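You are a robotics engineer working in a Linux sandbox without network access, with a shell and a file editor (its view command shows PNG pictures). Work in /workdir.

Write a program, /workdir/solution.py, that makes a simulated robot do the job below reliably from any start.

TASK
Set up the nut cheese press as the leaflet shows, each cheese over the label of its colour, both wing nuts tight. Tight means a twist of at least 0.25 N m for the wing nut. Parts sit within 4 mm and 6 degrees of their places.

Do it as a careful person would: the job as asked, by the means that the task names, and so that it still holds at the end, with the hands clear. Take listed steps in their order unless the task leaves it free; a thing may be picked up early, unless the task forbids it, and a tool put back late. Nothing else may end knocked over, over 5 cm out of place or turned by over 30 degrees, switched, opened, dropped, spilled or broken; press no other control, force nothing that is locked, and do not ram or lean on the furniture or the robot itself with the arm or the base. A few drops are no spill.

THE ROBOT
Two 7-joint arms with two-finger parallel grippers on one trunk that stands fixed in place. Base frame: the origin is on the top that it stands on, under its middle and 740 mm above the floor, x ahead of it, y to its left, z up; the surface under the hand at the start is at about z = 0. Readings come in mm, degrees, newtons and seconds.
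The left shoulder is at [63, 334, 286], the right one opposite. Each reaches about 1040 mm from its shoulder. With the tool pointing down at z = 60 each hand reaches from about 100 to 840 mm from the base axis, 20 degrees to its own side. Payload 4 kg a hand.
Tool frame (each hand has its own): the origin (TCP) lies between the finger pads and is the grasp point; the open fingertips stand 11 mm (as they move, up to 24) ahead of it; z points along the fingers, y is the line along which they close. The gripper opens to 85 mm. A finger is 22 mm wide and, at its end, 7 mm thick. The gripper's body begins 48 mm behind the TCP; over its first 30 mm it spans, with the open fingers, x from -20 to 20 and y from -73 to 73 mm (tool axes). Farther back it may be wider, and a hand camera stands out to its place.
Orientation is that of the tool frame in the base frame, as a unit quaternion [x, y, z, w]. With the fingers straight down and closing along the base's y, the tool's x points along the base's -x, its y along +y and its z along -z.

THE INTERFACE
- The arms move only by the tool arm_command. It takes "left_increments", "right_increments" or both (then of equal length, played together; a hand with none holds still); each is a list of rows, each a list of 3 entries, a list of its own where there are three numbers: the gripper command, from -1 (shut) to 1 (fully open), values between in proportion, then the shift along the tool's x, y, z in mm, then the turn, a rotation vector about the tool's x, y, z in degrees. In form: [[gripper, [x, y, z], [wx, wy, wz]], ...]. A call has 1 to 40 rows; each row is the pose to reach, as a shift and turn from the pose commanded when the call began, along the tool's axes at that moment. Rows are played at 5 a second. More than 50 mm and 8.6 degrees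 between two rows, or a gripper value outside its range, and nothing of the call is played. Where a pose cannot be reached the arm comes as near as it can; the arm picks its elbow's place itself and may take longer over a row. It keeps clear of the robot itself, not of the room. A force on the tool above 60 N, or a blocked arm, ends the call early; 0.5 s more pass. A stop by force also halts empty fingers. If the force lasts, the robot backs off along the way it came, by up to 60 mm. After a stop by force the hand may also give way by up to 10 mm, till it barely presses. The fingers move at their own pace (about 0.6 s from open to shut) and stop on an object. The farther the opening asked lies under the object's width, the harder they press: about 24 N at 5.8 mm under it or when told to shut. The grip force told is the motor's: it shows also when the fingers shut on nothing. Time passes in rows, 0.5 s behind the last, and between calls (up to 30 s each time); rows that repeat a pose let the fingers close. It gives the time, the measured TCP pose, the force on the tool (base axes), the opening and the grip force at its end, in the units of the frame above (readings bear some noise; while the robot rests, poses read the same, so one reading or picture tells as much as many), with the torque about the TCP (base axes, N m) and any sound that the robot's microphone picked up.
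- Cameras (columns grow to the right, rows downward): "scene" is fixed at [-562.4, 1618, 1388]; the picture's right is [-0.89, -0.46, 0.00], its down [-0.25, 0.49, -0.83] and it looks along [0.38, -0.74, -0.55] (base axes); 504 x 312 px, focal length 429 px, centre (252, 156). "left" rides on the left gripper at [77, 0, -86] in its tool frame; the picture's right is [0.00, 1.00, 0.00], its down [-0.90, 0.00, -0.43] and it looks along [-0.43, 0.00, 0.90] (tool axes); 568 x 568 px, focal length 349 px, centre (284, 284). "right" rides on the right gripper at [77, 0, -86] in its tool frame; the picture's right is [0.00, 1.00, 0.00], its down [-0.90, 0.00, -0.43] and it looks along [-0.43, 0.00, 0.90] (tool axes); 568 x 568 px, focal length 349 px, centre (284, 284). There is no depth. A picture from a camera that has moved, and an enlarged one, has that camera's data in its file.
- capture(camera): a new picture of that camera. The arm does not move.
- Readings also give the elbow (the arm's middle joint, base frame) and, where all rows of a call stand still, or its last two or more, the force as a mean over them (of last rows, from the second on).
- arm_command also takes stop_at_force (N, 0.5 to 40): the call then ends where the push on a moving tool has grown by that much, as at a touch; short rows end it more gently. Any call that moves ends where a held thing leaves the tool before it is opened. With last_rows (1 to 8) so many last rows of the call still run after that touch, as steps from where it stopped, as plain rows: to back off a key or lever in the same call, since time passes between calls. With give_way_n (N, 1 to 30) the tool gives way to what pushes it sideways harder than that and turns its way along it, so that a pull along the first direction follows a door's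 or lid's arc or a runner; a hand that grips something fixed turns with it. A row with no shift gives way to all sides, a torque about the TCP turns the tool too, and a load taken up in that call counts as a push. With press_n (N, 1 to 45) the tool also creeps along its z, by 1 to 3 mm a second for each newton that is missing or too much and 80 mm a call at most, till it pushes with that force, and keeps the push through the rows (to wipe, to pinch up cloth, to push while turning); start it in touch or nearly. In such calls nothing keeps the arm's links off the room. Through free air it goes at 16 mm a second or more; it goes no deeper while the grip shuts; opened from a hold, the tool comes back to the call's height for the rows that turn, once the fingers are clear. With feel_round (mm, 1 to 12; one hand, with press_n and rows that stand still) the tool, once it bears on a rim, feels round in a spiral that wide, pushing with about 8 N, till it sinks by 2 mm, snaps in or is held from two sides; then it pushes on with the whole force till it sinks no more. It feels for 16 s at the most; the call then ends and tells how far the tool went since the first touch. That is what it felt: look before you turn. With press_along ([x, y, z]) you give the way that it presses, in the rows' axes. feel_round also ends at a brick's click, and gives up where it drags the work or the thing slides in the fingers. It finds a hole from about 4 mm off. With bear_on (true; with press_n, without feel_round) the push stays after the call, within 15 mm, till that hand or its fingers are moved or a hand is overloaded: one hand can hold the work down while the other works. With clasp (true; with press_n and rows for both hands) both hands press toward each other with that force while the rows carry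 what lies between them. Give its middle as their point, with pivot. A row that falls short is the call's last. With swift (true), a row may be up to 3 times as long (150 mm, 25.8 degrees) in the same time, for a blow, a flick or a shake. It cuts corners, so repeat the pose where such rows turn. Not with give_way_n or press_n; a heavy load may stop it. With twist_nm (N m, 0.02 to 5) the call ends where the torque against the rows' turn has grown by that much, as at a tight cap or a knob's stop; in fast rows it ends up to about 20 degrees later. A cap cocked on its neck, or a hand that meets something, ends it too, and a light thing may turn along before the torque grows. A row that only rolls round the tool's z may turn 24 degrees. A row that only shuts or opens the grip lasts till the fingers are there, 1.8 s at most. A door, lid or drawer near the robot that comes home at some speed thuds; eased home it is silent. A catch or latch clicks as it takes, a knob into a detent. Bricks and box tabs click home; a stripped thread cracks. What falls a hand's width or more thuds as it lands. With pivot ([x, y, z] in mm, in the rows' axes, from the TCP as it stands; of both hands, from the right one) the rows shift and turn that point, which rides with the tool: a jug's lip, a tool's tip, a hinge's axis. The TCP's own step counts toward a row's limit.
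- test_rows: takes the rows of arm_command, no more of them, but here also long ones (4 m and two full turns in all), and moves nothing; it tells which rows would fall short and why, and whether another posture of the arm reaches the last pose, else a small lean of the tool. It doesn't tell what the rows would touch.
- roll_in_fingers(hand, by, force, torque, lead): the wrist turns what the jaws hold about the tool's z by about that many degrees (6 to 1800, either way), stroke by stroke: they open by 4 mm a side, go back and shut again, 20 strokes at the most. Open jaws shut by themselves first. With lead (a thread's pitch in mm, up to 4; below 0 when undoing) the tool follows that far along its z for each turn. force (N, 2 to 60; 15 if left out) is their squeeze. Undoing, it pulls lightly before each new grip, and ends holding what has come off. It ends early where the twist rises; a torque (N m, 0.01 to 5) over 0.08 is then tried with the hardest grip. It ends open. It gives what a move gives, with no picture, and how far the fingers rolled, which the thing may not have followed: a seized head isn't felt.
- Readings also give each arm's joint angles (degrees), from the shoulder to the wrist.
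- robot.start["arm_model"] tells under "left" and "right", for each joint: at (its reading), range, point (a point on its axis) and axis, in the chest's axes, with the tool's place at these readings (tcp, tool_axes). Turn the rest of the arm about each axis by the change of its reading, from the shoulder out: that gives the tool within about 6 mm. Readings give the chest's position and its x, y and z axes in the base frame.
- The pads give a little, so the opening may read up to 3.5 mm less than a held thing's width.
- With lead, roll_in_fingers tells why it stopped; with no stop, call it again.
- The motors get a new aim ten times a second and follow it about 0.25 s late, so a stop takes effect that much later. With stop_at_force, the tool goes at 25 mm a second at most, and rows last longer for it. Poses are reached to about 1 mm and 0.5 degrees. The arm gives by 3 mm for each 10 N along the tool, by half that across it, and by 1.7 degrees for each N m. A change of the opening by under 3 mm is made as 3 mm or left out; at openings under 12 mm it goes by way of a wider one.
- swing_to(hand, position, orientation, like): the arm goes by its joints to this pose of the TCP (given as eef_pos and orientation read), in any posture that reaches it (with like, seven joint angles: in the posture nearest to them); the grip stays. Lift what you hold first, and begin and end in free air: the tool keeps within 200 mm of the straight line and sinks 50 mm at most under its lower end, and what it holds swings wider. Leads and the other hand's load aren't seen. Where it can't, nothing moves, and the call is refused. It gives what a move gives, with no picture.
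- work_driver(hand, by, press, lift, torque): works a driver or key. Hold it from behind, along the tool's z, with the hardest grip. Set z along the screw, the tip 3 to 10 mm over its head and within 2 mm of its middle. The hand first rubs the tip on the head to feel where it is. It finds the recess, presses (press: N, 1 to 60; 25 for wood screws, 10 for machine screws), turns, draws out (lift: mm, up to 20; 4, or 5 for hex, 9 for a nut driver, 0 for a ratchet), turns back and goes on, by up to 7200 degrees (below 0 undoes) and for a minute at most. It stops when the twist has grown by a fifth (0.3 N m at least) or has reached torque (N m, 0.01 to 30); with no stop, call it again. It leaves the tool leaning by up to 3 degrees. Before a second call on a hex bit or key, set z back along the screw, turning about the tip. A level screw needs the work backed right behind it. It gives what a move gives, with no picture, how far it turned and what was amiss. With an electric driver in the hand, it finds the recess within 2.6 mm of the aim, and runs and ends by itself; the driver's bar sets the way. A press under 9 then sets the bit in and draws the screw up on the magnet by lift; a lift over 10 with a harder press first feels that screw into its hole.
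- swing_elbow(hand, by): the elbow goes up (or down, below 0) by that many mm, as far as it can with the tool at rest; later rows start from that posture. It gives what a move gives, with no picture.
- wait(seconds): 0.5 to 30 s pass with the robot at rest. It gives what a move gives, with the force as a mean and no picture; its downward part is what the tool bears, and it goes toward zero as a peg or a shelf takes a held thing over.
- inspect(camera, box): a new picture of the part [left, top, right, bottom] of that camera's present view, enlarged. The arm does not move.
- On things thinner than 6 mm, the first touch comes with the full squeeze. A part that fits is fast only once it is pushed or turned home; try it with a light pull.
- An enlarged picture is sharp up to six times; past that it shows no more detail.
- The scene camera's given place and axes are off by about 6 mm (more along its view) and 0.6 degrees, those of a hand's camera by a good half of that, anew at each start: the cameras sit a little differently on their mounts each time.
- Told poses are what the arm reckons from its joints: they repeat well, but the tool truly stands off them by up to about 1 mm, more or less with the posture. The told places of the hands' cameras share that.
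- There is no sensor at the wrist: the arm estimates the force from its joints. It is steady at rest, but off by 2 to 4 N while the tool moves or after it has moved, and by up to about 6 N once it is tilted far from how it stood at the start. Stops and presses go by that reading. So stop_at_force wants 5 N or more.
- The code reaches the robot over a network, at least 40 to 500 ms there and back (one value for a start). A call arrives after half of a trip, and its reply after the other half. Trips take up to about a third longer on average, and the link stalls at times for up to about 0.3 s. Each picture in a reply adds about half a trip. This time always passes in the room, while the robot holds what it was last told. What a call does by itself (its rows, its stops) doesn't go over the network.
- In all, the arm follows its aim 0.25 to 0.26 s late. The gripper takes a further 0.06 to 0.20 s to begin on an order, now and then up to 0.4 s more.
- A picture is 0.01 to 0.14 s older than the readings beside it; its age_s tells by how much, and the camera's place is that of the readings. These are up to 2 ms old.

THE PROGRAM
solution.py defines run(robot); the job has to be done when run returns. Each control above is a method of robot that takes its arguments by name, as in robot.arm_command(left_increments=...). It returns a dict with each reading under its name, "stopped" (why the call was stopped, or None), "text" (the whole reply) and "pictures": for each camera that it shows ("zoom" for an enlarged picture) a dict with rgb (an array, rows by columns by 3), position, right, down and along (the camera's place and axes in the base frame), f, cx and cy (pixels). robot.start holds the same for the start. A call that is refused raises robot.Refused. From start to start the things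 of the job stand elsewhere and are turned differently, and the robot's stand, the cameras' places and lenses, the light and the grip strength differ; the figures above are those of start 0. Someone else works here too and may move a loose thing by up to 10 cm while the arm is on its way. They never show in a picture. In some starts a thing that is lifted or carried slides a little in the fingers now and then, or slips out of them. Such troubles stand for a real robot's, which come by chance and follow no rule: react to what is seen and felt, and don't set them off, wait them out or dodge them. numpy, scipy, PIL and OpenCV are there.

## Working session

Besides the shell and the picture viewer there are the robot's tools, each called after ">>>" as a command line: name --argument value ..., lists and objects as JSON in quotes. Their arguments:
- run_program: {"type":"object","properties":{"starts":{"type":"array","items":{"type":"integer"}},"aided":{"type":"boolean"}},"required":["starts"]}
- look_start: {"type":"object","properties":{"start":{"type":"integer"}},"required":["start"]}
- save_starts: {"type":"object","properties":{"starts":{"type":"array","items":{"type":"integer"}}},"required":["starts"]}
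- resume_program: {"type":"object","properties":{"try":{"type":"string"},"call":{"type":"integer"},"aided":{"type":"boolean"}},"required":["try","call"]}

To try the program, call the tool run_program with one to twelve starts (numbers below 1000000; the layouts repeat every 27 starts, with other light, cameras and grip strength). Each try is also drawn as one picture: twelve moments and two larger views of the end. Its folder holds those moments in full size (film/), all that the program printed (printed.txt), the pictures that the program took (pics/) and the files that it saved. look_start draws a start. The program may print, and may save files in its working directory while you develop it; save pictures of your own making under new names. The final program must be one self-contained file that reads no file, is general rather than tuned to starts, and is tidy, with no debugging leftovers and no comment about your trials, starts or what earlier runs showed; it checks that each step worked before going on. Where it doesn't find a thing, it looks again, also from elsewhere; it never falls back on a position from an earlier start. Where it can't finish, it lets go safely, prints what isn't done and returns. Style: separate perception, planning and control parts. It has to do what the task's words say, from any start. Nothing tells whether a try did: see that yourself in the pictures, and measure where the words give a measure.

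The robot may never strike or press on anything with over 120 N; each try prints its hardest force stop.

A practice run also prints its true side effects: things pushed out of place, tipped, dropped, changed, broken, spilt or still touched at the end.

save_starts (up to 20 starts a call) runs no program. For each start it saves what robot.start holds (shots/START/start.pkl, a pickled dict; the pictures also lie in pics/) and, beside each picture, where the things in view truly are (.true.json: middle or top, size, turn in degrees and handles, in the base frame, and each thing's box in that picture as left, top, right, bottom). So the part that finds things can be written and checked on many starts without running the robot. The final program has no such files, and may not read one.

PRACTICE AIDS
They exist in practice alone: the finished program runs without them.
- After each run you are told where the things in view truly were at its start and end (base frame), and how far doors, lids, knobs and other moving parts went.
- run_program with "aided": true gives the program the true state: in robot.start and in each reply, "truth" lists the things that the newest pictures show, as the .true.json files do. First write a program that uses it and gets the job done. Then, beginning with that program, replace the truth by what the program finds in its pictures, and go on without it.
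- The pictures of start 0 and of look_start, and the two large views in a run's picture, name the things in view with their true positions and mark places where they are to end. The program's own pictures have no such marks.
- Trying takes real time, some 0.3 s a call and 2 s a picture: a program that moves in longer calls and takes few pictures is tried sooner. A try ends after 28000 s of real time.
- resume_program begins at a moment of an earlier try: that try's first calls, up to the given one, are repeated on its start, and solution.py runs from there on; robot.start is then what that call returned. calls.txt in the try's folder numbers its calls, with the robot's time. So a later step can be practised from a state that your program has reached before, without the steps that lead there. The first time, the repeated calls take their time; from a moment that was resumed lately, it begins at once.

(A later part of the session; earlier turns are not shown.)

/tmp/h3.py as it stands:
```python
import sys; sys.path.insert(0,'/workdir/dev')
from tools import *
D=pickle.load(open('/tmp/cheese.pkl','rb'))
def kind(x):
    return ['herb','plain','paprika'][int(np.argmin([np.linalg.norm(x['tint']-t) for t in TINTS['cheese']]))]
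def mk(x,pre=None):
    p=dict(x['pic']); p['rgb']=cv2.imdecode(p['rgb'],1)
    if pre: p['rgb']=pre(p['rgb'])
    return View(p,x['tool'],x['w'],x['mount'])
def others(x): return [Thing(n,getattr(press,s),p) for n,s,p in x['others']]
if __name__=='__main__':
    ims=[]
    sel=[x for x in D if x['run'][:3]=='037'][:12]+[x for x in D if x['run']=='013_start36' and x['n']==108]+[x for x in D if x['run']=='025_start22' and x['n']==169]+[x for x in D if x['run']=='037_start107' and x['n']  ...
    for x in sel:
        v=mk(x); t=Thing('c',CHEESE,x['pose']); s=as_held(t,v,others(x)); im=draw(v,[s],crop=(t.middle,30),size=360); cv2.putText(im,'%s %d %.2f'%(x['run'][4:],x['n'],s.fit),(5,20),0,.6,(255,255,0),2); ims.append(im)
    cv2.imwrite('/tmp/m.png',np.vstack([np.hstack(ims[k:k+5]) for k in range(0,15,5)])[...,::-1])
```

```bash
cd /workdir; cat dev/src/6_control.py; head -40 dev/src/1_geometry.py; cat dev/mkres.py; ls /tmp/h*.py
```

```text
# ======================================================================================= control

class Mishap(Exception):
    """A step went wrong and may be tried again."""


class Arm:
    """One arm with its gripper and camera.

    `pose` is the tool's measured pose and `aim` the commanded one.  While a part is in the hand, `load` is
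    that part, `grip` how it was taken and `hold` the tool's pose in its frame.
    """

    def __init__(self, robot, side):
        self.robot, self.side = robot, side
        self.mount, self.opening, self.aim = np.eye(4), 85.0, np.eye(4)
        self.load = self.grip = self.hold = None
        self.read({**robot.start, 'stopped': None})

    def order(self, control, **arguments):
        try:
            return getattr(self.robot, control)(**arguments)
        except self.robot.Refused as refusal:
            raise Mishap(f'the robot refuses: {refusal}') from None

    def read(self, reply, pressed=False):
        """Take in the readings.  A touch or a press leaves the commanded pose at the height reached."""
        def reading(name):
            return np.array(reply[f'{self.side}_{name}'], float)

        self.pose = rigid(reading('eef_pos'), Rotation.from_quat(reading('orientation')).as_rotvec(degrees=True))
        self.width, self.squeeze = float(reading('grip_width')), float(reading('gripper_force'))
        self.joints, self.swivel = reading('joint angles'), swivel_of(reading('elbow'), self.pose, self.side)
        self.force = reading('force')  #DEV
        stopped = reply['stopped'] or ''
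        if stopped or pressed:
            self.aim = shifted(self.aim, (self.pose - self.aim)[2, 3] * UP)
        lag = inverse(self.aim) @ self.pose
        if 'measured' in stopped or np.linalg.norm(lag[:3, 3]) > 4.5 or np.linalg.norm(turn_of(lag)) > 1.5:
            self.aim = self.pose.copy()
        if self.load:
            self.load.pose = self.pose @ inverse(self.hold)

    @property
    def yaw(self):
        return stance_of(self.aim, self.side)[3]

    @property
    def holding(self):
        return self.load is not None and -3.5 < self.width - self.grip.width < 4.5 and self.squeeze > 1

    def play(self, poses, openings=None, **guards):
        """Move through the poses, a row each.  Returns why the move was stopped, or None."""
        openings = np.broadcast_to(self.opening if openings is None else openings, len(poses))
        for first in range(0, len(poses), 40):
            batch = list(zip(poses, openings))[first:first + 40]
            steps = [(inverse(self.aim) @ pose, opening) for pose, opening in batch]
            rows = [[float(opening / 42.5 - 1), step[:3, 3].tolist(), turn_of(step).tolist()]
                    for step, opening in steps]
            reply = self.order('arm_command', **{f'{self.side}_increments': rows}, **guards)
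            self.aim, self.opening = batch[-1]
            log_move(self, reply, len(rows), guards)  #DEV
            self.read(reply, 'press_n' in guards)
            if reply['stopped']:
                return reply['stopped']
        return None

    def line(self, goal, step=45):
        """Poses on the straight way to a goal that is turned but little from the aim."""
        stances = between([stance_of(self.aim, self.side), stance_of(goal, self.side)], step, 8)
        return [hand_pose(stance) for stance in stances]

    def roll(self, by, step, shift=(0, 0, 0), sink=0.0):
        """Poses that shift the tool and then roll it clockwise about its own axis, while it goes on by `sink`."""
        parts = np.linspace(0, 1, int(np.ceil(abs(by) / step)) + 1)
        return [shifted(self.aim, shift) @ rigid(part * sink * UP, part * by * UP) for part in parts]

    def lower(self, depth, sideways=(0, 0), step=4):
        """Go down gently till something is felt or the depth is reached."""
        above = shifted(self.aim, (*sideways, 0))
        drops = np.linspace(0, depth, max(1, int(np.ceil(depth / step))) + 1)[1:]
        return self.play([shifted(above, -drop * UP) for drop in drops], stop_at_force=7)

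    def feel_in(self, force, reach=3):
        """Feel round for the opening that the load has just missed, and push it in."""
        self.play([self.aim] * 2, press_n=force, press_along=(-self.aim[2, :3]).tolist(), feel_round=reach)

    def tug(self):
        """Pull lightly on the load; tell whether it is fast."""
        rest = self.aim
        fast = self.play([shifted(rest, lift * UP) for lift in range(1, 10)], stop_at_force=8) and self.holding
        if fast:
            self.play([rest])
        return bool(fast)

    def close_on(self, part, grip):
        """Shut the fingers on the part; tell whether they hold it."""
        self.play([self.aim], grip.squeeze)
        hold = inverse(part.pose) @ self.pose
        self.load, self.grip = part, grip
        self.hold = hold @ rigid((0, apply(inverse(hold), part.shape.middle)[1] + grip.aside, 0))
        return self.holding

    def let_go(self, lift=55):
        opening, self.load = self.grip.release, None
        self.play([self.aim] + self.line(shifted(self.aim, lift * UP), 20), opening)

    def raise_elbow(self):
        """Keep the elbow from wandering sideways, where the room has a shelf and a camera post."""
        for _ in range(4):
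            if abs(self.swivel) < 18:
                break
            self.read(self.order('swing_elbow', hand=self.side, by=200))
            log('elbow', self.swivel)  #DEV

    def unwind(self):
        """Get back into the plain posture if the last joint is wound the other way round, the elbow is stuck low
        or the wrist has flipped over."""
        self.raise_elbow()
        last = self.joints[6] * np.sign(SHOULDERS[self.side][1])
        if self.joints[5] > 0 and abs(self.swivel) < 60 and abs(last + wrist_turn(self.aim, self.side) - 180) < 180:
            return
        place = np.array([330, 0.6 * SHOULDERS[self.side][1], 330])
        self.play(self.line(shifted(self.aim, (place - self.aim[:3, 3]) * UP)))
        if self.joints[5] > 0:
            self.play(self.roll(-last, 20))
            self.raise_elbow()
        if self.joints[5] < 0 or abs(self.swivel) > 60:
            self.play(self.line(shifted(self.aim, place - self.aim[:3, 3])))
            self.read(self.order('swing_to', hand=self.side, position=place.tolist(), orientation=[1, 0, 0, 0],
                                 like=[0, 20, 0, 90, 0, 70, 0]))
            self.aim = self.pose.copy()
        log('unwound', self.joints, self.swivel, stance_of(self.pose, self.side))  #DEV

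    def look(self):
        picture = self.order('capture', camera=self.side)['pictures'][self.side]
        return View(picture, self.pose, self.width, self.mount)
"""Set up the nut cheese press.

The parts go on in the leaflet's order: drip pan, drain plates, moulds, cheeses (each over its label),
plungers, bar, springs and wing nuts.  The program has five sections:

  shapes      the geometry of the parts and of the hand
  perception  finds the parts by fitting their edges to the hand cameras' pictures
  planning    chooses grasps and paths on a height map of what has been found
  control     moves the arms, with guarded approaches
  job         the steps of the leaflet, each checked before the next begins

Lengths are in mm, angles in degrees, poses are 4 x 4 matrices in the base frame.
"""
import collections
import contextlib
import functools
import itertools

import cv2
import numpy as np
from scipy.linalg import block_diag
from scipy.optimize import linear_sum_assignment
from scipy.spatial import cKDTree
from scipy.spatial.transform import Rotation

UP = np.array([0.0, 0.0, 1.0])


def rigid(position=(0, 0, 0), turn=(0, 0, 0)):
    """The pose with this position and rotation vector."""
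    pose = np.eye(4)
    pose[:3, :3] = cv2.Rodrigues(np.radians(np.asarray(turn, float)))[0]
    pose[:3, 3] = position
    return pose


def inverse(pose):
    return np.linalg.inv(pose)


"""usage: mkres.py RUN:n[:installs] ...  (n a capture call; resume at call n-1) -> dev/res.py"""
import sys,pickle,base64,zlib
table=[]
for a in sys.argv[1:]:
    r,n,*more=a.split(':'); n=int(n); st=pickle.load(open(f'/workdir/runs/{r}/states.pkl','rb'))[n]
    def plain(x):
        import numpy as np
        if isinstance(x,np.ndarray): return x.tolist()
        if isinstance(x,np.generic): return x.item()
        if isinstance(x,dict): return {k:plain(v) for k,v in x.items()}
        if isinstance(x,(list,tuple)): return [plain(v) for v in x]
        return x
    table.append((plain(st),int(more[0]) if more else 1))
open('/workdir/dev/res.py','w').write('''
_RES = %r
_Q = []; _LEFT = [0]
def _restore(job):
    st, _LEFT[0] = min(_RES, key=lambda e: sum(np.abs(np.array(e[0]['arms'][a.side]['pose']) - a.pose).sum() for a in (job.left, job.right)))
    def un(p):
        t = Thing(p[0], globals()[p[1]], np.array(p[2])); t.fit, t.tint = p[3], np.array(p[4]); return t
    sc = job.scene
    sc.things = [un(p) for p in st['things']]; sc.fixtures = [un(p) for p in st['fixtures']]
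    _Q[:] = [sc.things[k] for k in st['press']]; sc.press = [_Q.pop(0)]; job.labels = np.array(st['labels'])
    for a in (job.left, job.right):
        s = st['arms'][a.side]; a.mount = np.array(s['mount']); a.opening = s['opening']; a.aim = np.array(s['aim'])
        log('mount', a.mount[:3, 3], turn_of(a.mount))
Job.survey = _restore
_install = Job.install
def _install2(job, part, seat):
    if _Q: return job.scene.press.append(_Q.pop(0))
    if not _LEFT[0]: raise GiveUp('RESUME OVER')
    if len(_CALLS) == 0: job.relocate(part)
    _LEFT[0] -= 1
    return _install(job, part, seat)
Job.install = _install2
''' % table)
/tmp/h1.py
/tmp/h2.py
/tmp/h3.py
/tmp/h4.py
/tmp/h5.py
/tmp/h6.py
/tmp/h7.py
```

```bash
cd /workdir; cat /tmp/h5.py; echo ----; cat /tmp/h6.py; echo ----; cat /tmp/h4.py; nproc
```

```text
import sys; sys.path.insert(0,'/workdir/dev')
from tools import *
r=Run('037_start105'); ims=[]
for n in (81,):
    sc=r.scene(n); v=r.view(n); part=sc.load; others=sc.besides(part)
    axes, pad = v.hand.pose[:3, :3], apply(v.hand.pose, 19 * UP)
    res=[]
    for swing in range(-42,43,7):
        for slide in np.arange(0,32,3.5):
            turn = axes @ (0, swing, 0); middle = apply(rigid(pad, turn), part.middle - pad - slide * UP)
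            t=Thing('c',part.shape,nudged(part.pose,middle-part.middle,turn,part.shape.middle))
            s=fitted(t,[v],others,leeway((.8,.15,1.5),(0,1,0),axes),[])
            res.append((s.fit,swing,slide,s))
    res.sort(key=lambda x:-x[0])
    for f,sw,sl,s in res[:6]: print(n,round(f,2),sw,sl,axes.T@(s.middle-part.middle),axes.T@turn_of(s.pose@inverse(part.pose)),lean_of(s.pose))
    ims.append(draw(v,[res[0][3]],crop=(part.middle,70)))
    ims.append(draw(v,[part],crop=(part.middle,70)))
cv2.imwrite('/tmp/m.png',np.hstack(ims)[...,::-1])
----
import sys,copy; sys.path.insert(0,'/workdir/dev')
from tools import *
r=Run('037_start107')
def desp(v,P,mm):
    if not mm: return v
    k=2*round(mm/2/v.pixel_size(P))+1; w=copy.copy(v)
    sm=cv2.GaussianBlur(cv2.morphologyEx(v.rgb,cv2.MORPH_CLOSE,cv2.getStructuringElement(cv2.MORPH_ELLIPSE,(k,k))),(0,0),.7)
    w.slopes=[cv2.Sobel(sm,-1,dx,1-dx,scale=1/8) for dx in (1,0)]; return w
P=np.array([377.5,-78,81])
groups=[(112,),(114,),(116,),(114,116),(118,),(120,),(112,114,116,118,120),(129,),(131,133),(135,137),(139,),(141,),(147,149),(151,153),(155,),(161,),(164,167),(169,172),(174,),(129,131,133,135,137,139,141)]
ims=[]
for g in groups:
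    sc=r.scene(g[-1]); part=min(sc.all(CHEESE),key=lambda t:np.linalg.norm(t.middle-P)); oth=[o for o in sc.besides(part) if np.linalg.norm(o.middle-P)<150]
    out=''
    for mm in (0,3):
        vs=[desp(r.view(n),P,mm) for n in g]
        t=Thing('c',CHEESE,rigid(P-CHEESE.middle))
        slants=[(0,0,-s,*a) for a in ring(18,0,6) for s in (0,-6)]
        s=settled(t,vs,oth,leeway(3,9),slants)
        out+=' | %.2f %s lean %2.0f dir %4.0f'%(s.fit,s.middle.round(1),lean_of(s.pose),bearing(s.pose[:3,2]))
    print('%-32s'%(g,),out)
----
import sys; sys.path.insert(0,'/tmp')
from h3 import *
from multiprocessing import Pool
def close(k): return lambda im: cv2.morphologyEx(im,cv2.MORPH_CLOSE,cv2.getStructuringElement(cv2.MORPH_ELLIPSE,(k,k)))
def med(k): return lambda im: cv2.medianBlur(im,k)
def both(a,b): return lambda im: b(a(im))
PRE={'none':None,'c7':close(7),'c11':close(11),'m7':med(7),'m11':med(11),'c9m7':both(close(9),med(7)),'m15':med(15)}
def work(x):
    out={}
    for key,pre in PRE.items():
        v=mk(x,pre); part=Thing('c',CHEESE,x['pose']); oth=[o for o in others(x) if np.linalg.norm(o.middle-part.middle)<150]
        axes, pad = v.hand.pose[:3, :3], apply(v.hand.pose, 19 * UP)
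        res=[]
        for swing in (0,7,-7,14,-14):
            for slide in (-3.5,0,3.5,7):
                turn = axes @ (0, swing, 0); middle = apply(rigid(pad, turn), part.middle - pad - slide * UP)
                t=Thing('c',CHEESE,nudged(part.pose,middle-part.middle,turn,CHEESE.middle))
                s=fitted(t,[v],oth,leeway((.8,.15,1.5),(0,1,0),axes),[])
                res.append((s.fit,(axes.T@turn_of(s.pose@inverse(part.pose)))[1],*(axes.T@(s.middle-part.middle))))
        out[key]=np.array(res)
    return out
if __name__=='__main__':
    cv2.setNumThreads(1)
    sel=[x for x in D if kind(x)=='herb' and not (x['run']=='037_start107' and x['n']>106) and not (x['run']=='013_start36')]+[x for x in D if kind(x)!='herb'][::4]
    with Pool(2) as p: R=p.map(work,sel)
    pickle.dump((sel,R),open('/tmp/h4.pkl','wb'))
    for grp in ('herb','other'):
      for key in PRE:
        m=[];f=[];e=[]
        for x,r in zip(sel,R):
            if (kind(x)=='herb')!=(grp=='herb'): continue
            r=r[key]; a=r[np.abs(r[:,1])<3]; b=r[np.abs(r[:,1])>4.5]
            best=a[np.argmax(a[:,0])]
            m.append(best[0]-b[:,0].max()); f.append(best[0])
            if x['truth']: e.append(best[2:]-x['tool'][:3,:3].T@(x['truth']['centre']-apply(x['pose'],CHEESE.middle)))
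        m=np.array(m); print(grp,key,len(m),'fit %.2f min %.2f'%(np.mean(f),np.min(f)),'margin mean %.3f'%m.mean(),np.sort(m)[:6].round(3),'err',np.mean(e,0),np.std(e,0))
2
```

```bash
cd /workdir; grep -v "peak\| find \|fallen" runs/037_start107/log.txt | awk '/===== cheese/{f=1} f' | head -150 | cut -c1-200
```

```text
#97 ===== cheese
#97 grasp cheese 4.81 [ 269.77 -235.78   35.83  210.     -6.     10.39]
#98    r t=201.9 n=10 [ 269.1 -235.6   95.5  209.8   -6.1   10.1] e [-0.67  0.18 -0.33] [-0.2 -0.3 -0.1] w 58.40 0.10 F [ 3.5 -0.1 -0.6] Tz 0.02 sw -11 q7 -13 
#99 follow cheese 0.76 [ 265.31 -238.05    4.  ] [-0.4   0.07  0.  ]  0.00
#100    r t=203.3 n=1 [ 269.8 -235.8   62.1  210.3   -6.2   10.6] e [-0.24  0.09 -0.07] [-0.1  0.2  0.2] w 58.40 0.00 F [ 1.6  0.6 -0.2] Tz 0.04 sw -12 q7 -16 
#101    r t=205.2 n=6 [ 269.4 -236.2   35.4  210.3   -6.2   10.5] e [-0.22 -0.4  -0.5 ] [-0.1  0.1  0.2] w 58.00 0.10 F [ 2.6 -0.9  0.8] Tz 0.10 sw -11 q7 -19 stop_at_force
#102    r t=206.4 n=1 [ 269.2 -236.3   35.9  210.3   -6.2   10.5] e [-0.42 -0.5  -0.  ] [-0.1  0.1  0.2] w 41.60 4.60 F [ 2.1 -1.4  1.7] Tz -0.02 sw -11 q7 -19 
#103    l t=209.9 n=12 [419.5 380.2 229.2 125.5   0.1   0.2] e [-0.5  0.2 -0.8] [ 0.1  0.2 -0. ] w 60.80 0.00 F [ 1.1 -1.   1.3] Tz -0.19 sw -6 q7 70 
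#104    r t=214.7 n=14 [379.6 -74.3 128.5 231.1  -9.6   7.8] e [-0.72 -0.48  0.3 ] [-0.1  0.2  0.1] w 41.60 4.40 F [ 1.3 -0.5 -0.4] Tz -0.09 sw -19 q7 -7 
#105 elbow -14.78
#106 held cheese 0.54 [-1.98  0.06  4.08] [-4.53  7.75 -0.01] 
#106 follow slab 0.73 [371.37 -12.07   0.  ] [ 0.19 -0.13  0.  ]  95.33
#106 follow mould 0.68 [377.74 -77.87  31.3 ] [ 0.29 -0.59  0.  ]  95.33
#107    r t=219.3 n=4 [379.  -75.4 132.6 230.7  -2.6   1.8] e [-0.56 -0.54  0.02] [-0.2 -0.2  0.1] w 41.60 4.50 F [ 2.2 -0.6  0.6] Tz -0.07 sw -14 q7 -3 
#108 held cheese 0.55 [-0.79  0.18  0.91] [-0.15  0.25 -0.  ] 
#108 follow slab 0.72 [371.46 -12.43   0.  ] [ 0.   -0.19  0.  ]  95.35
#108 follow mould 0.69 [377.76 -78.33  31.3 ] [ 0.19 -0.68  0.  ]  95.35
#109    r t=222.0 n=1 [379.3 -74.4 121.2 230.7  -2.7   1.9] e [-1.23 -0.59 -0.23] [-0.2 -0.1  0.1] w 41.60 4.40 F [ 2.1 -0.8  0.3] Tz 0.11 sw -14 q7 -4 
#109 entry [  0.73   0.09 -46.76] 74.94
#110    r t=223.5 n=4 [381.  -74.1 103.4 230.7  -2.7   1.9] e [-0.26 -0.38 -0.6 ] [-0.2 -0.1  0.1] w 41.60 3.60 F [ 1.4 -0.4  0.5] Tz 0.07 sw -14 q7 -4 stop_at_force
#110 seat cheese [-0.97 -0.21  0.38] [ 1.4 -0.4  0.5]
#111    r t=225.3 n=4 [380.2 -73.5 158.8 230.7  -2.6   1.8] e [-1.06  0.22 -0.2 ] [-0.2 -0.2  0.1] w 50.00 0.00 F [ 1.2 -0.3 -1.8] Tz -0.02 sw -13 q7 -2 
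#112 check cheese 0.31 [-0.85 -0.76  0.76] 0.40 
#113    r t=227.8 n=4 [390.3 -56.  176.1 240.    0.   -0.3] e [-0.82 -0.1   0.01] [ 0.  -0.3  0. ] w 85.20 0.00 F [ 2.2 -0.8 -1.1] Tz 0.19 sw -14 q7 6 
#115    r t=232.7 n=20 [390.9 -99.6 175.8 120.    0.   -0.2] e [-0.22 -0.4  -0.29] [ 0.  -0.2 -0. ] w 85.20 0.00 F [2.9 0.9 0.7] Tz 0.10 sw -0 q7 -94 
#116 check cheese 0.28 [ 0.23  0.16 -2.14] 0.58 
#116 sought cheese 0.47 [377.63 -76.4   79.35] 15.15 
#116 grasp cheese 7.14 [379.85 -75.44 104.02  72.75  -1.17   4.83]
#117    r t=265.4 n=9 [379.6 -75.4 164.1  73.   -1.5   4.9] e [-0.25  0.04  0.08] [-0.3  0.1  0.2] w 58.00 0.00 F [2.4 0.1 0.5] Tz 0.11 sw 5 q7 -137 
#118 follow cheese 0.55 [375.94 -82.77  76.  ] [ 0.03 -3.75  8.23]  3.41
#118 grasp cheese 0.15 [375.94 -82.77 106.04  78.41  -0.     0.  ]
#119    r t=269.6 n=3 [375.6 -82.5 166.3  78.6   0.1  -0.2] e [-0.34  0.27  0.26] [ 0.1 -0.2  0.1] w 58.00 0.10 F [ 3.1  0.  -0.3] Tz 0.03 sw 4 q7 -134 
#120 follow cheese 0.51 [375.68 -83.19  76.  ] [-0.26 -0.41  0.  ]  3.41
#121    r t=271.0 n=1 [375.9 -84.5 131.3  78.4   0.1  -0.1] e [-0.11 -1.04 -0.48] [ 0.1 -0.1  0.1] w 58.00 0.10 F [ 2.6 -1.4  0.3] Tz 0.09 sw 4 q7 -132 
#122    r t=272.9 n=6 [375.1 -82.7 106.1  78.4   0.1  -0.3] e [-0.69 -0.56 -0.42] [ 0.1 -0.3  0.1] w 58.00 0.10 F [ 4.5 -0.3 -0.2] Tz 0.21 sw 4 q7 -132 stop_at_force
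#123    r t=274.1 n=1 [375.  -82.7 105.9  78.4   0.1  -0.3] e [-0.79 -0.56 -0.62] [ 0.1 -0.3  0.1] w 42.00 6.10 F [ 4.4 -0.3 -0.1] Tz 0.20 sw 4 q7 -132 
#124    r t=275.6 n=3 [377.3 -78.  126.5  80.2   0.1  -0.2] e [-0.31 -0.49  0.3 ] [ 0.1  0.1 -0.2] w 42.00 5.20 F [ 2.   0.7 -0.4] Tz -0.10 sw 4 q7 -131 
#125 held cheese 0.39 [-3.17 -0.93  7.3 ] [13.56 -9.95 -0.16] 
#125 follow slab 0.75 [371.79 -12.49   0.  ] [0.27 0.15 0.  ]  95.38
#125 follow mould 0.64 [377.85 -79.35  31.3 ] [-0.08 -1.65  0.  ]  95.38
#126    r t=282.4 n=1 [377.8 -78.6 113.6  80.    0.2  -0.3] e [-0.43 -0.85 -0.31] [ 0.2 -0.  -0.3] w 42.00 5.60 F [2.8 0.  0.3] Tz 0.15 sw 4 q7 -131 
#126 entry [  0.07   0.31 -46.4 ] -89.66
#127    r t=283.6 n=3 [378.1 -78.2 105.3  80.    0.2  -0.3] e [-0.2  -0.76  1.59] [ 0.2 -0.  -0.3] w 42.40 5.40 F [ 1.1 -1.2  3.4] Tz 0.19 sw 4 q7 -130 stop_at_force
#127 seat cheese [-0.23 -0.09 -1.9 ] [ 1.1 -1.2  3.4]
#128    r t=285.3 n=4 [377.7 -78.4 159.1  80.6   0.3  -0.3] e [-0.6  -0.96  0.39] [ 0.2 -0.1  0.3] w 50.40 0.00 F [ 2.  -0.1  0. ] Tz 0.03 sw 4 q7 -131 
#129 check cheese 0.33 [-1.01 -0.24 -0.62] 0.44 
#130    r t=287.7 n=4 [ 377.6 -103.3  179.    90.1    0.    -0.2] e [-0.52  0.2  -0.13] [-0.  -0.2  0.1] w 85.20 0.10 F [3.3 2.  0.3] Tz -0.17 sw 3 q7 -121 
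#132    r t=292.5 n=19 [399.3 -65.9 178.8 209.9  -0.2  -0.2] e [-0.47  0.1  -0.33] [-0.2 -0.2 -0.1] w 85.20 0.10 F [ 1.5 -0.2 -0.6] Tz 0.20 sw -10 q7 -17 
#133 check cheese 0.23 [-1.77 -0.63 -2.05] 0.67 
#134    r t=323.9 n=3 [398.1 -66.3 279.1 209.8  -0.1  -0.3] e [-1.67 -0.3  -0.03] [-0.1 -0.3 -0.2] w 85.20 0.00 F [ 2.7 -0.4  0.4] Tz 0.11 sw -9 q7 -15 
#136    r t=328.1 n=16 [ 376.9 -104.   279.2   89.8    0.1   -0.2] e [-1.22 -0.5   0.07] [ 0.1 -0.2 -0.2] w 85.20 0.10 F [3.9 0.8 0.3] Tz -0.07 sw -1 q7 -125 
#137 check cheese 0.35 [-1.83 -0.3   1.72] 0.39 
#137 sought cheese 0.64 [376.73 -80.45  82.33] 19.70 
#137 grasp cheese 5.37 [376.35 -80.62 103.82  68.02   1.27  -1.35]
#138    r t=360.6 n=8 [375.1 -80.8 163.6  68.1   1.1  -1.4] e [-1.25 -0.18 -0.22] [-0.2 -0.   0.1] w 58.40 0.00 F [1.9 0.5 0.3] Tz 0.09 sw 0 q7 -148 
#139 follow cheese 0.49 [371.52 -86.07  78.8 ] [-6.87 -9.31  7.77]  8.43
#139 grasp cheese 0.37 [371.52 -86.07 108.84  83.43   0.    -0.  ]
#140    r t=363.7 n=4 [371.5 -85.9 169.   83.5   0.1  -0.2] e [-0.02  0.17  0.16] [ 0.1 -0.2  0.1] w 58.40 0.00 F [ 0.9 -0.6  0.3] Tz 0.07 sw -1 q7 -134 
#141 follow cheese 0.51 [373.59 -87.93  78.8 ] [ 2.07 -1.86  0.  ]  8.43
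#142    r t=365.2 n=1 [373.2 -88.8 134.1  83.4  -0.   -0.2] e [-0.41 -0.69 -0.58] [-0.  -0.2  0. ] w 58.40 0.00 F [ 1.4 -0.8 -1.2] Tz 0.13 sw -1 q7 -134 
#143    r t=367.0 n=6 [373.3 -87.8 108.7  83.4  -0.   -0.2] e [-0.7  -0.56 -0.72] [-0.  -0.2  0. ] w 58.40 0.00 F [ 2.2  1.2 -0.8] Tz 0.20 sw -1 q7 -134 stop_at_force
#144    r t=368.1 n=1 [373.3 -87.8 109.   83.4  -0.   -0.2] e [-0.7  -0.56 -0.42] [-0.  -0.2  0. ] w 40.40 0.00 F [ 2.2  0.9 -1.4] Tz 0.04 sw -1 q7 -134 
#144 MISHAP the fingers missed the cheese
#145    r t=369.5 n=3 [372.9 -88.  139.3  83.4   0.1  -0.2] e [-1.1  -0.76 -0.12] [ 0.1 -0.2  0. ] w 50.40 0.10 F [ 2.7  1.6 -2.2] Tz 0.07 sw -2 q7 -135 
#146    r t=371.1 n=4 [ 373.1 -113.8  180.2   90.2    0.2    0. ] e [-0.49 -0.87 -0.07] [0.2 0.  0.2] w 85.20 0.00 F [ 2.2 -0.1  0.1] Tz 0.04 sw -2 q7 -125 
#148    r t=375.9 n=19 [394.9 -75.9 179.8 210.3  -0.3  -0.1] e [-0.34 -0.47 -0.47] [-0.3 -0.1  0.3] w 85.20 0.10 F [ 2.8 -0.9  0.2] Tz 0.07 sw -15 q7 -22 
#149 check cheese 0.23 [-0.28  1.32  1.02] 1.45 
#150    r t=407.4 n=3 [394.4 -75.8 280.1 210.1  -0.2  -0.3] e [-0.84 -0.37 -0.17] [-0.2 -0.3  0.1] w 85.20 0.10 F [ 0.1 -0.5 -0.8] Tz -0.11 sw -13 q7 -18 
#152    r t=411.6 n=16 [ 372.8 -113.1  280.    90.    -0.1   -0.1] e [-0.79 -0.17 -0.27] [-0.1 -0.1  0. ] w 85.20 0.00 F [ 2.6 -0.4 -0.9] Tz 0.09 sw -4 q7 -127 
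#153 check cheese 0.32 [-1.82  0.14  0.08] 0.46 
#153 sought cheese 0.63 [374.83 -80.02  82.59] 25.75 
#153 grasp cheese 31.19 [369.   -83.68 106.4  247.54   7.54 -13.22]
#154    r t=447.6 n=26 [368.2 -84.1 166.  247.4   7.5 -13.3] e [-0.8  -0.42 -0.4 ] [-0.  -0.  -0.2] w 58.40 0.00 F [ 2.5 -0.7 -0.1] Tz 0.16 sw -9 q7 6 
#155 follow cheese 0.57 [377.48 -73.04  78.8 ] [-0.91  3.18  7.02]  22.43
#155 stray plunger 0.29 
#156    r t=453.1 n=10 [ 355.1 -302.7  158.   240.3   -0.2   -0.1] e [-0.26 -0.81  0.07] [-0.2 -0.1  0.3] w 85.20 0.20 F [ 2.8 -0.9  0.6] Tz 0.16 sw -7 q7 47 
#158    r t=457.4 n=16 [ 355.3 -345.4  157.7  119.8    0.1   -0.3] e [-0.06 -0.21 -0.23] [ 0.1 -0.3 -0.2] w 85.20 0.00 F [ 2.2 -0.2  0.6] Tz 0.05 sw -1 q7 -56 
#159 sought plunger 0.72 [ 342.81 -323.66   23.8 ] 0.00 
#159 grasp cheese 0.19 [377.48 -73.04 108.84 127.43   0.    -0.  ]
#160    r t=463.6 n=12 [376.8 -73.5 168.4 127.3  -0.4  -0.1] e [-0.68 -0.46 -0.44] [-0.4 -0.1 -0.2] w 58.40 0.10 F [ 2.8 -0.5  0.5] Tz 0.27 sw -5 q7 -96 
#161 follow cheese 0.22 [376.79 -72.34  78.8 ] [-0.7   0.71  0.  ]  22.43
#161 MISHAP the cheese is not where it was
#162    r t=465.2 n=2 [376.9 -73.6 199.1 127.2  -0.2  -0.2] e [-0.58 -0.56  0.26] [-0.2 -0.2 -0.3] w 58.40 0.00 F [ 3.3 -0.9 -1.5] Tz 0.08 sw -4 q7 -95 
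#163    r t=466.9 n=4 [389.7 -95.6 179.7 120.1   0.1   0.1] e [-0.28 -0.91 -0.57] [0.1 0.1 0.1] w 85.20 0.10 F [ 0.9 -0.3 -0.1] Tz 0.26 sw -4 q7 -98 
#165    r t=471.6 n=19 [389.  -51.7 179.8 240.1  -0.1  -0.2] e [-0.98 -0.31 -0.47] [-0.1 -0.2  0.1] w 85.20 0.00 F [ 1.   0.  -1.2] Tz -0.02 sw -20 q7 0 
#166 elbow -16.46
#167 check cheese 0.23 [-0.79 -1.96  0.72] 0.23 
#168    r t=504.3 n=3 [388.7 -51.8 280.2 240.    0.1  -0.4] e [-1.28 -0.41 -0.07] [ 0.1 -0.4  0. ] w 85.20 0.10 F [ 0.7  0.6 -0.1] Tz -0.09 sw -15 q7 8 
#170    r t=508.5 n=16 [351.6 -73.3 279.5 360.    0.1  -0.2] e [-0.88 -0.26 -0.77] [ 0.1 -0.2  0. ] w 85.20 0.00 F [2.8 0.8 1. ] Tz 0.09 sw -28 q7 116 
#171 elbow -17.32
#172 check cheese 0.33 [-0.93 -1.45  0.69] 0.73 
#172 sought cheese 0.47 [371.98 -78.21  90.8 ] 0.00 
#172 grasp cheese 1.09 [371.98 -78.21 108.84 319.78   0.    -0.  ]
#173    r t=542.9 n=10 [371.4 -78.2 168.9 319.8  -0.3   0.1] e [-0.58  0.01  0.06] [-0.3  0.1 -0. ] w 58.40 0.00 F [1.7 0.7 0.9] Tz 0.07 sw -17 q7 83 
#174 follow cheese 0.44 [369.44 -74.54  78.8 ] [-2.54  3.67  0.  ]  -10.22
#174 grasp cheese 0.29 [369.44 -74.54 108.84 319.78   0.    -0.  ]
#175    r t=544.6 n=1 [368.6 -75.1 168.7 319.8  -0.3  -0. ] e [-0.84 -0.56 -0.14] [-0.3 -0.  -0. ] w 58.40 0.00 F [1.2 0.8 0.9] Tz 0.05 sw -17 q7 83 
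#176 follow cheese 0.52 [369.67 -72.19  78.8 ] [0.24 2.35 0.  ]  -10.22
#177    r t=546.1 n=1 [369.9 -72.1 133.9 319.8  -0.4   0. ] e [-0.61 -0.47 -1.08] [-0.4  0.  -0. ] w 58.40 0.10 F [ 3.  -0.8 -1.4] Tz 0.10 sw -17 q7 80 
#178    r t=548.0 n=6 [369.8 -72.2 108.8 319.8  -0.3   0.1] e [-0.49 -0.47 -1.12] [-0.3  0.1 -0. ] w 58.40 0.00 F [ 0.9 -0.2  0.3] Tz 0.21 sw -17 q7 78 stop_at_force
#179    r t=549.2 n=1 [369.9 -72.3 109.  319.8  -0.4   0. ] e [-0.39 -0.57 -0.92] [-0.4  0.  -0. ] w 40.40 0.10 F [0.9 0.1 0.3] Tz 0.24 sw -18 q7 78 
#179 MISHAP the fingers missed the cheese
#180    r t=550.9 n=3 [370.  -72.4 139.3 319.8  -0.2  -0.2] e [-0.29 -0.67 -0.62] [-0.2 -0.2 -0. ] w 50.40 0.10 F [ 1.7  0.8 -0.5] Tz -0.08 sw -17 q7 80 
#181    r t=552.5 n=4 [346.9 -59.8 179.9 330.2   0.1  -0.3] e [-1.12 -0.11 -0.37] [ 0.1 -0.3  0.2] w 85.20 0.00 F [ 0.9  0.6 -0.4] Tz -0.15 sw -18 q7 88 
#183    r t=556.7 n=16 [390.9 -59.6 179.8 210.   -0.1   0.2] e [-0.42  0.09 -0.47] [-0.1  0.2  0. ] w 85.20 0.20 F [ 0.8  0.5 -0.8] Tz 0.02 sw -5 q7 -13 
#184 check cheese 0.22 [-3.59  0.69  0.18] 0.35 
#185    r t=588.1 n=3 [390.5 -60.  280.8 210.3   0.    0. ] e [-0.82 -0.31  0.53] [ 0.  -0.   0.3] w 85.20 0.00 F [4.  0.5 0.1] Tz -0.03 sw -4 q7 -12 
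#187    r t=592.4 n=16 [369.2 -97.5 279.8  89.8  -0.   -0.2] e [-0.47 -0.31 -0.47] [-0.  -0.2 -0.2] w 85.20 0.00 F [ 1.2 -1.  -0.8] Tz 0.10 sw 2 q7 -124 
#188 check cheese 0.36 [-2.41 -0.13  1.22] 0.17 
#188 sought cheese 0.63 [374.89 -79.95  82.28] 25.80 
#188 grasp cheese 41.04 [368.98 -83.53 106.08 247.13   7.37 -13.43]
#189    r t=628.4 n=26 [367.9 -83.9 165.5 247.3   7.2 -13.5] e [-1.08 -0.37 -0.58] [-0.2 -0.   0.1] w 58.40 0.20 F [1.  0.6 1.4] Tz 0.03 sw -2 q7 18 
#190 follow cheese 0.53 [377.9  -72.92  78.8 ] [-0.62  3.27  7.32]  8.98
#190 grasp cheese 0.11 [377.9  -72.92 108.84 248.98  -0.    -0.  ]
#191    r t=632.7 n=4 [377.5 -73.4 168.6 249.3  -0.2  -0.1] e [-0.4  -0.48 -0.24] [-0.2 -0.1  0.3] w 58.40 0.00 F [1.2 0.1 1.3] Tz -0.13 sw -4 q7 27 
#192 follow cheese 0.48 [378.91 -71.06  78.8 ] [1.01 1.86 0.  ]  8.98
#193    r t=634.2 n=1 [378.7 -70.8 134.9 248.7  -0.2  -0.1] e [-0.61 -0.23 -0.18] [-0.2 -0.1  0. ] w 58.40 0.00 F [ 2.6 -0.1  1.3] Tz 0.11 sw -4 q7 26 
#194    r t=636.1 n=6 [379.3 -71.2 108.2 248.8  -0.   -0.2] e [-0.21 -0.37 -0.82] [-0.  -0.2  0.2] w 58.40 0.10 F [ 3.8 -1.4  1. ] Tz 0.21 sw -4 q7 26 stop_at_force
#195    r t=637.4 n=1 [379.3 -71.7 108.9 248.8  -0.2  -0.1] e [-0.21 -0.87 -0.12] [-0.2 -0.1  0.2] w 40.80 1.20 F [ 3.5 -1.8  3.3] Tz 0.21 sw -4 q7 26 
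#196    r t=639.0 n=3 [377.4 -79.3 125.8 245.3   0.   -0.3] e [-0.24 -0.36 -0.6 ] [ 0.2 -0.1  0.1] w 40.40 0.00 F [ 2.5 -0.4  0. ] Tz -0.14 sw -4 q7 24 
#196 MISHAP the cheese slipped out
#197    r t=640.4 n=3 [377.4 -79.3 156.  245.3   0.   -0.3] e [-0.24 -0.36 -0.4 ] [ 0.2 -0.1  0.1] w 50.40 0.10 F [1.8 0.2 0.5] Tz -0.08 sw -3 q7 24 
#198    r t=642.3 n=3 [389.8 -57.1 185.2 240.    0.    0.2] e [-0.39  0.09 -0.7 ] [0.  0.2 0. ] w 85.20 0.10 F [ 2.  -1.2 -0.8] Tz -0.03 sw -3 q7 18 
#200    r t=646.7 n=16 [352.3 -79.2 184.4 360.2  -0.2  -0.1] e [-0.39 -0.36 -1.5 ] [-0.2 -0.1  0.2] w 85.20 0.00 F [1.9 0.5 0.9] Tz -0.11 sw -15 q7 124 
#201 check cheese 0.28 [0.87 1.21 0.77] 1.19 
#202    r t=678.4 n=3 [351.8 -79.  285.1 360.    0.   -0.3] e [-0.89 -0.16 -0.8 ] [-0.  -0.3  0. ] w 85.20 0.00 F [ 3.1 -1.1 -1.4] Tz -0.24 sw -12 q7 129 
#204    r t=682.6 n=16 [389.5 -57.3 285.2 239.7  -0.3   0.1] e [-0.69 -0.11 -0.7 ] [-0.3  0.1 -0.3] w 85.20 0.00 F [1.  1.2 0.5] Tz -0.10 sw -7 q7 16 
#205 check cheese 0.39 [-0.96 -1.04  0.57] 0.72 
#205 sought cheese 0.61 [375.98 -78.89  83.17] 18.61 
#205 grasp cheese 6.69 [370.74 -78.52 107.39 248.69  -1.89 -11.82]
#206    r t=714.8 n=7 [370.1 -78.4 166.6 248.7  -2.2 -11.9] e [-0.64  0.12 -0.79] [-0.3 -0.1 -0. ] w 58.40 0.10 F [ 2.2 -0.6  2.7] Tz 0.14 sw -6 q7 4 
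#207 follow cheese 0.53 [377.48 -74.23  76.  ] [-1.8   2.71  4.2 ]  -20.07
#207 grasp cheese 0.12 [377.48 -74.23 106.04 249.93   0.    -0.  ]
#208    r t=719.0 n=4 [376.9 -74.6 165.1 249.9  -0.1  -0.3] e [-0.58 -0.37 -0.94] [-0.1 -0.3 -0. ] w 58.40 0.10 F [1.7 0.3 2.1] Tz 0.16 sw -8 q7 23 
#209 follow cheese 0.51 [379.45 -73.97  76.  ] [1.97 0.26 0.  ]  -20.07
#210    r t=720.7 n=1 [379.6 -74.3 132.2 249.9  -0.1  -0.3] e [-0.44 -0.7  -0.78] [-0.1 -0.3 -0.1] w 58.40 0.10 F [2.8 1.6 2.1] Tz 0.14 sw -9 q7 22 
#211    r t=722.5 n=6 [379.7 -72.9 105.4 249.9  -0.1  -0.3] e [-0.19  0.36 -1.42] [-0.1 -0.3 -0.1] w 58.40 0.00 F [ 1.5 -0.3  1.3] Tz 0.08 sw -9 q7 20 stop_at_force
#212    r t=723.6 n=1 [379.6 -73.2 106.4 249.9  -0.1  -0.3] e [-0.29  0.06 -0.42] [-0.1 -0.3 -0.1] w 41.20 3.50 F [ 2.3 -0.2  0.6] Tz -0.09 sw -9 q7 20 
#213    r t=725.1 n=3 [377.8 -78.  126.  245.3  -0.   -0.4] e [-0.32 -0.19 -0.7 ] [ 0.1 -0.1  0. ] w 41.20 2.60 F [ 2.2 -0.9 -0.7] Tz -0.02 sw -8 q7 18 
#214 held cheese 0.44 [4.62 1.5  8.31] [11.22 -5.59  0.05] 
#214 follow slab 0.80 [371.51 -12.47   0.  ] [-0.24  0.87  0.  ]  95.33
#214 follow mould 0.68 [377.95 -79.83  31.3 ] [ 0.36 -2.15  0.  ]  95.33
#215    r t=733.0 n=5 [379.1 -78.5 134.9 245.5  -8.    9.3] e [-0.2  -0.34 -0.37] [-0.1 -0.1  0.3] w 41.20 2.90 F [ 2.4 -0.2 -0.7] Tz 0.12 sw -9 q7 19 
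#216 held cheese 0.32 [-0.25  1.1   0.73] [-6.67  5.55 -0.54] 
#216 follow slab 0.73 [371.77 -12.03   0.  ] [0.03 1.79 0.  ]  95.37
#216 follow mould 0.69 [378.17 -79.61  31.3 ] [ 0.27 -2.37  0.  ]  95.37
#217    r t=740.2 n=1 [379.4 -77.9 123.4 245.4  -8.    9.3] e [-0.28 -0.34 -0.25] [-0.1 -0.1  0.1] w 41.20 2.60 F [ 1.3 -0.4  0. ] Tz 0.11 sw -9 q7 19 
#217 entry [  0.07   0.01 -47.13] -60.07
#218    r t=741.3 n=4 [379.6 -77.7 111.8 245.4  -8.    9.3] e [-0.15 -0.14  4.03] [-0.1 -0.1  0.1] w 40.40 0.90 F [ 1.5 -0.1 -1.2] Tz 0.06 sw -9 q7 19 stop_at_force stopped in row 3 (right hand): the 
#218 seat cheese [-0.13 -0.19 -4.28] [ 1.5 -0.1 -1.2]
```

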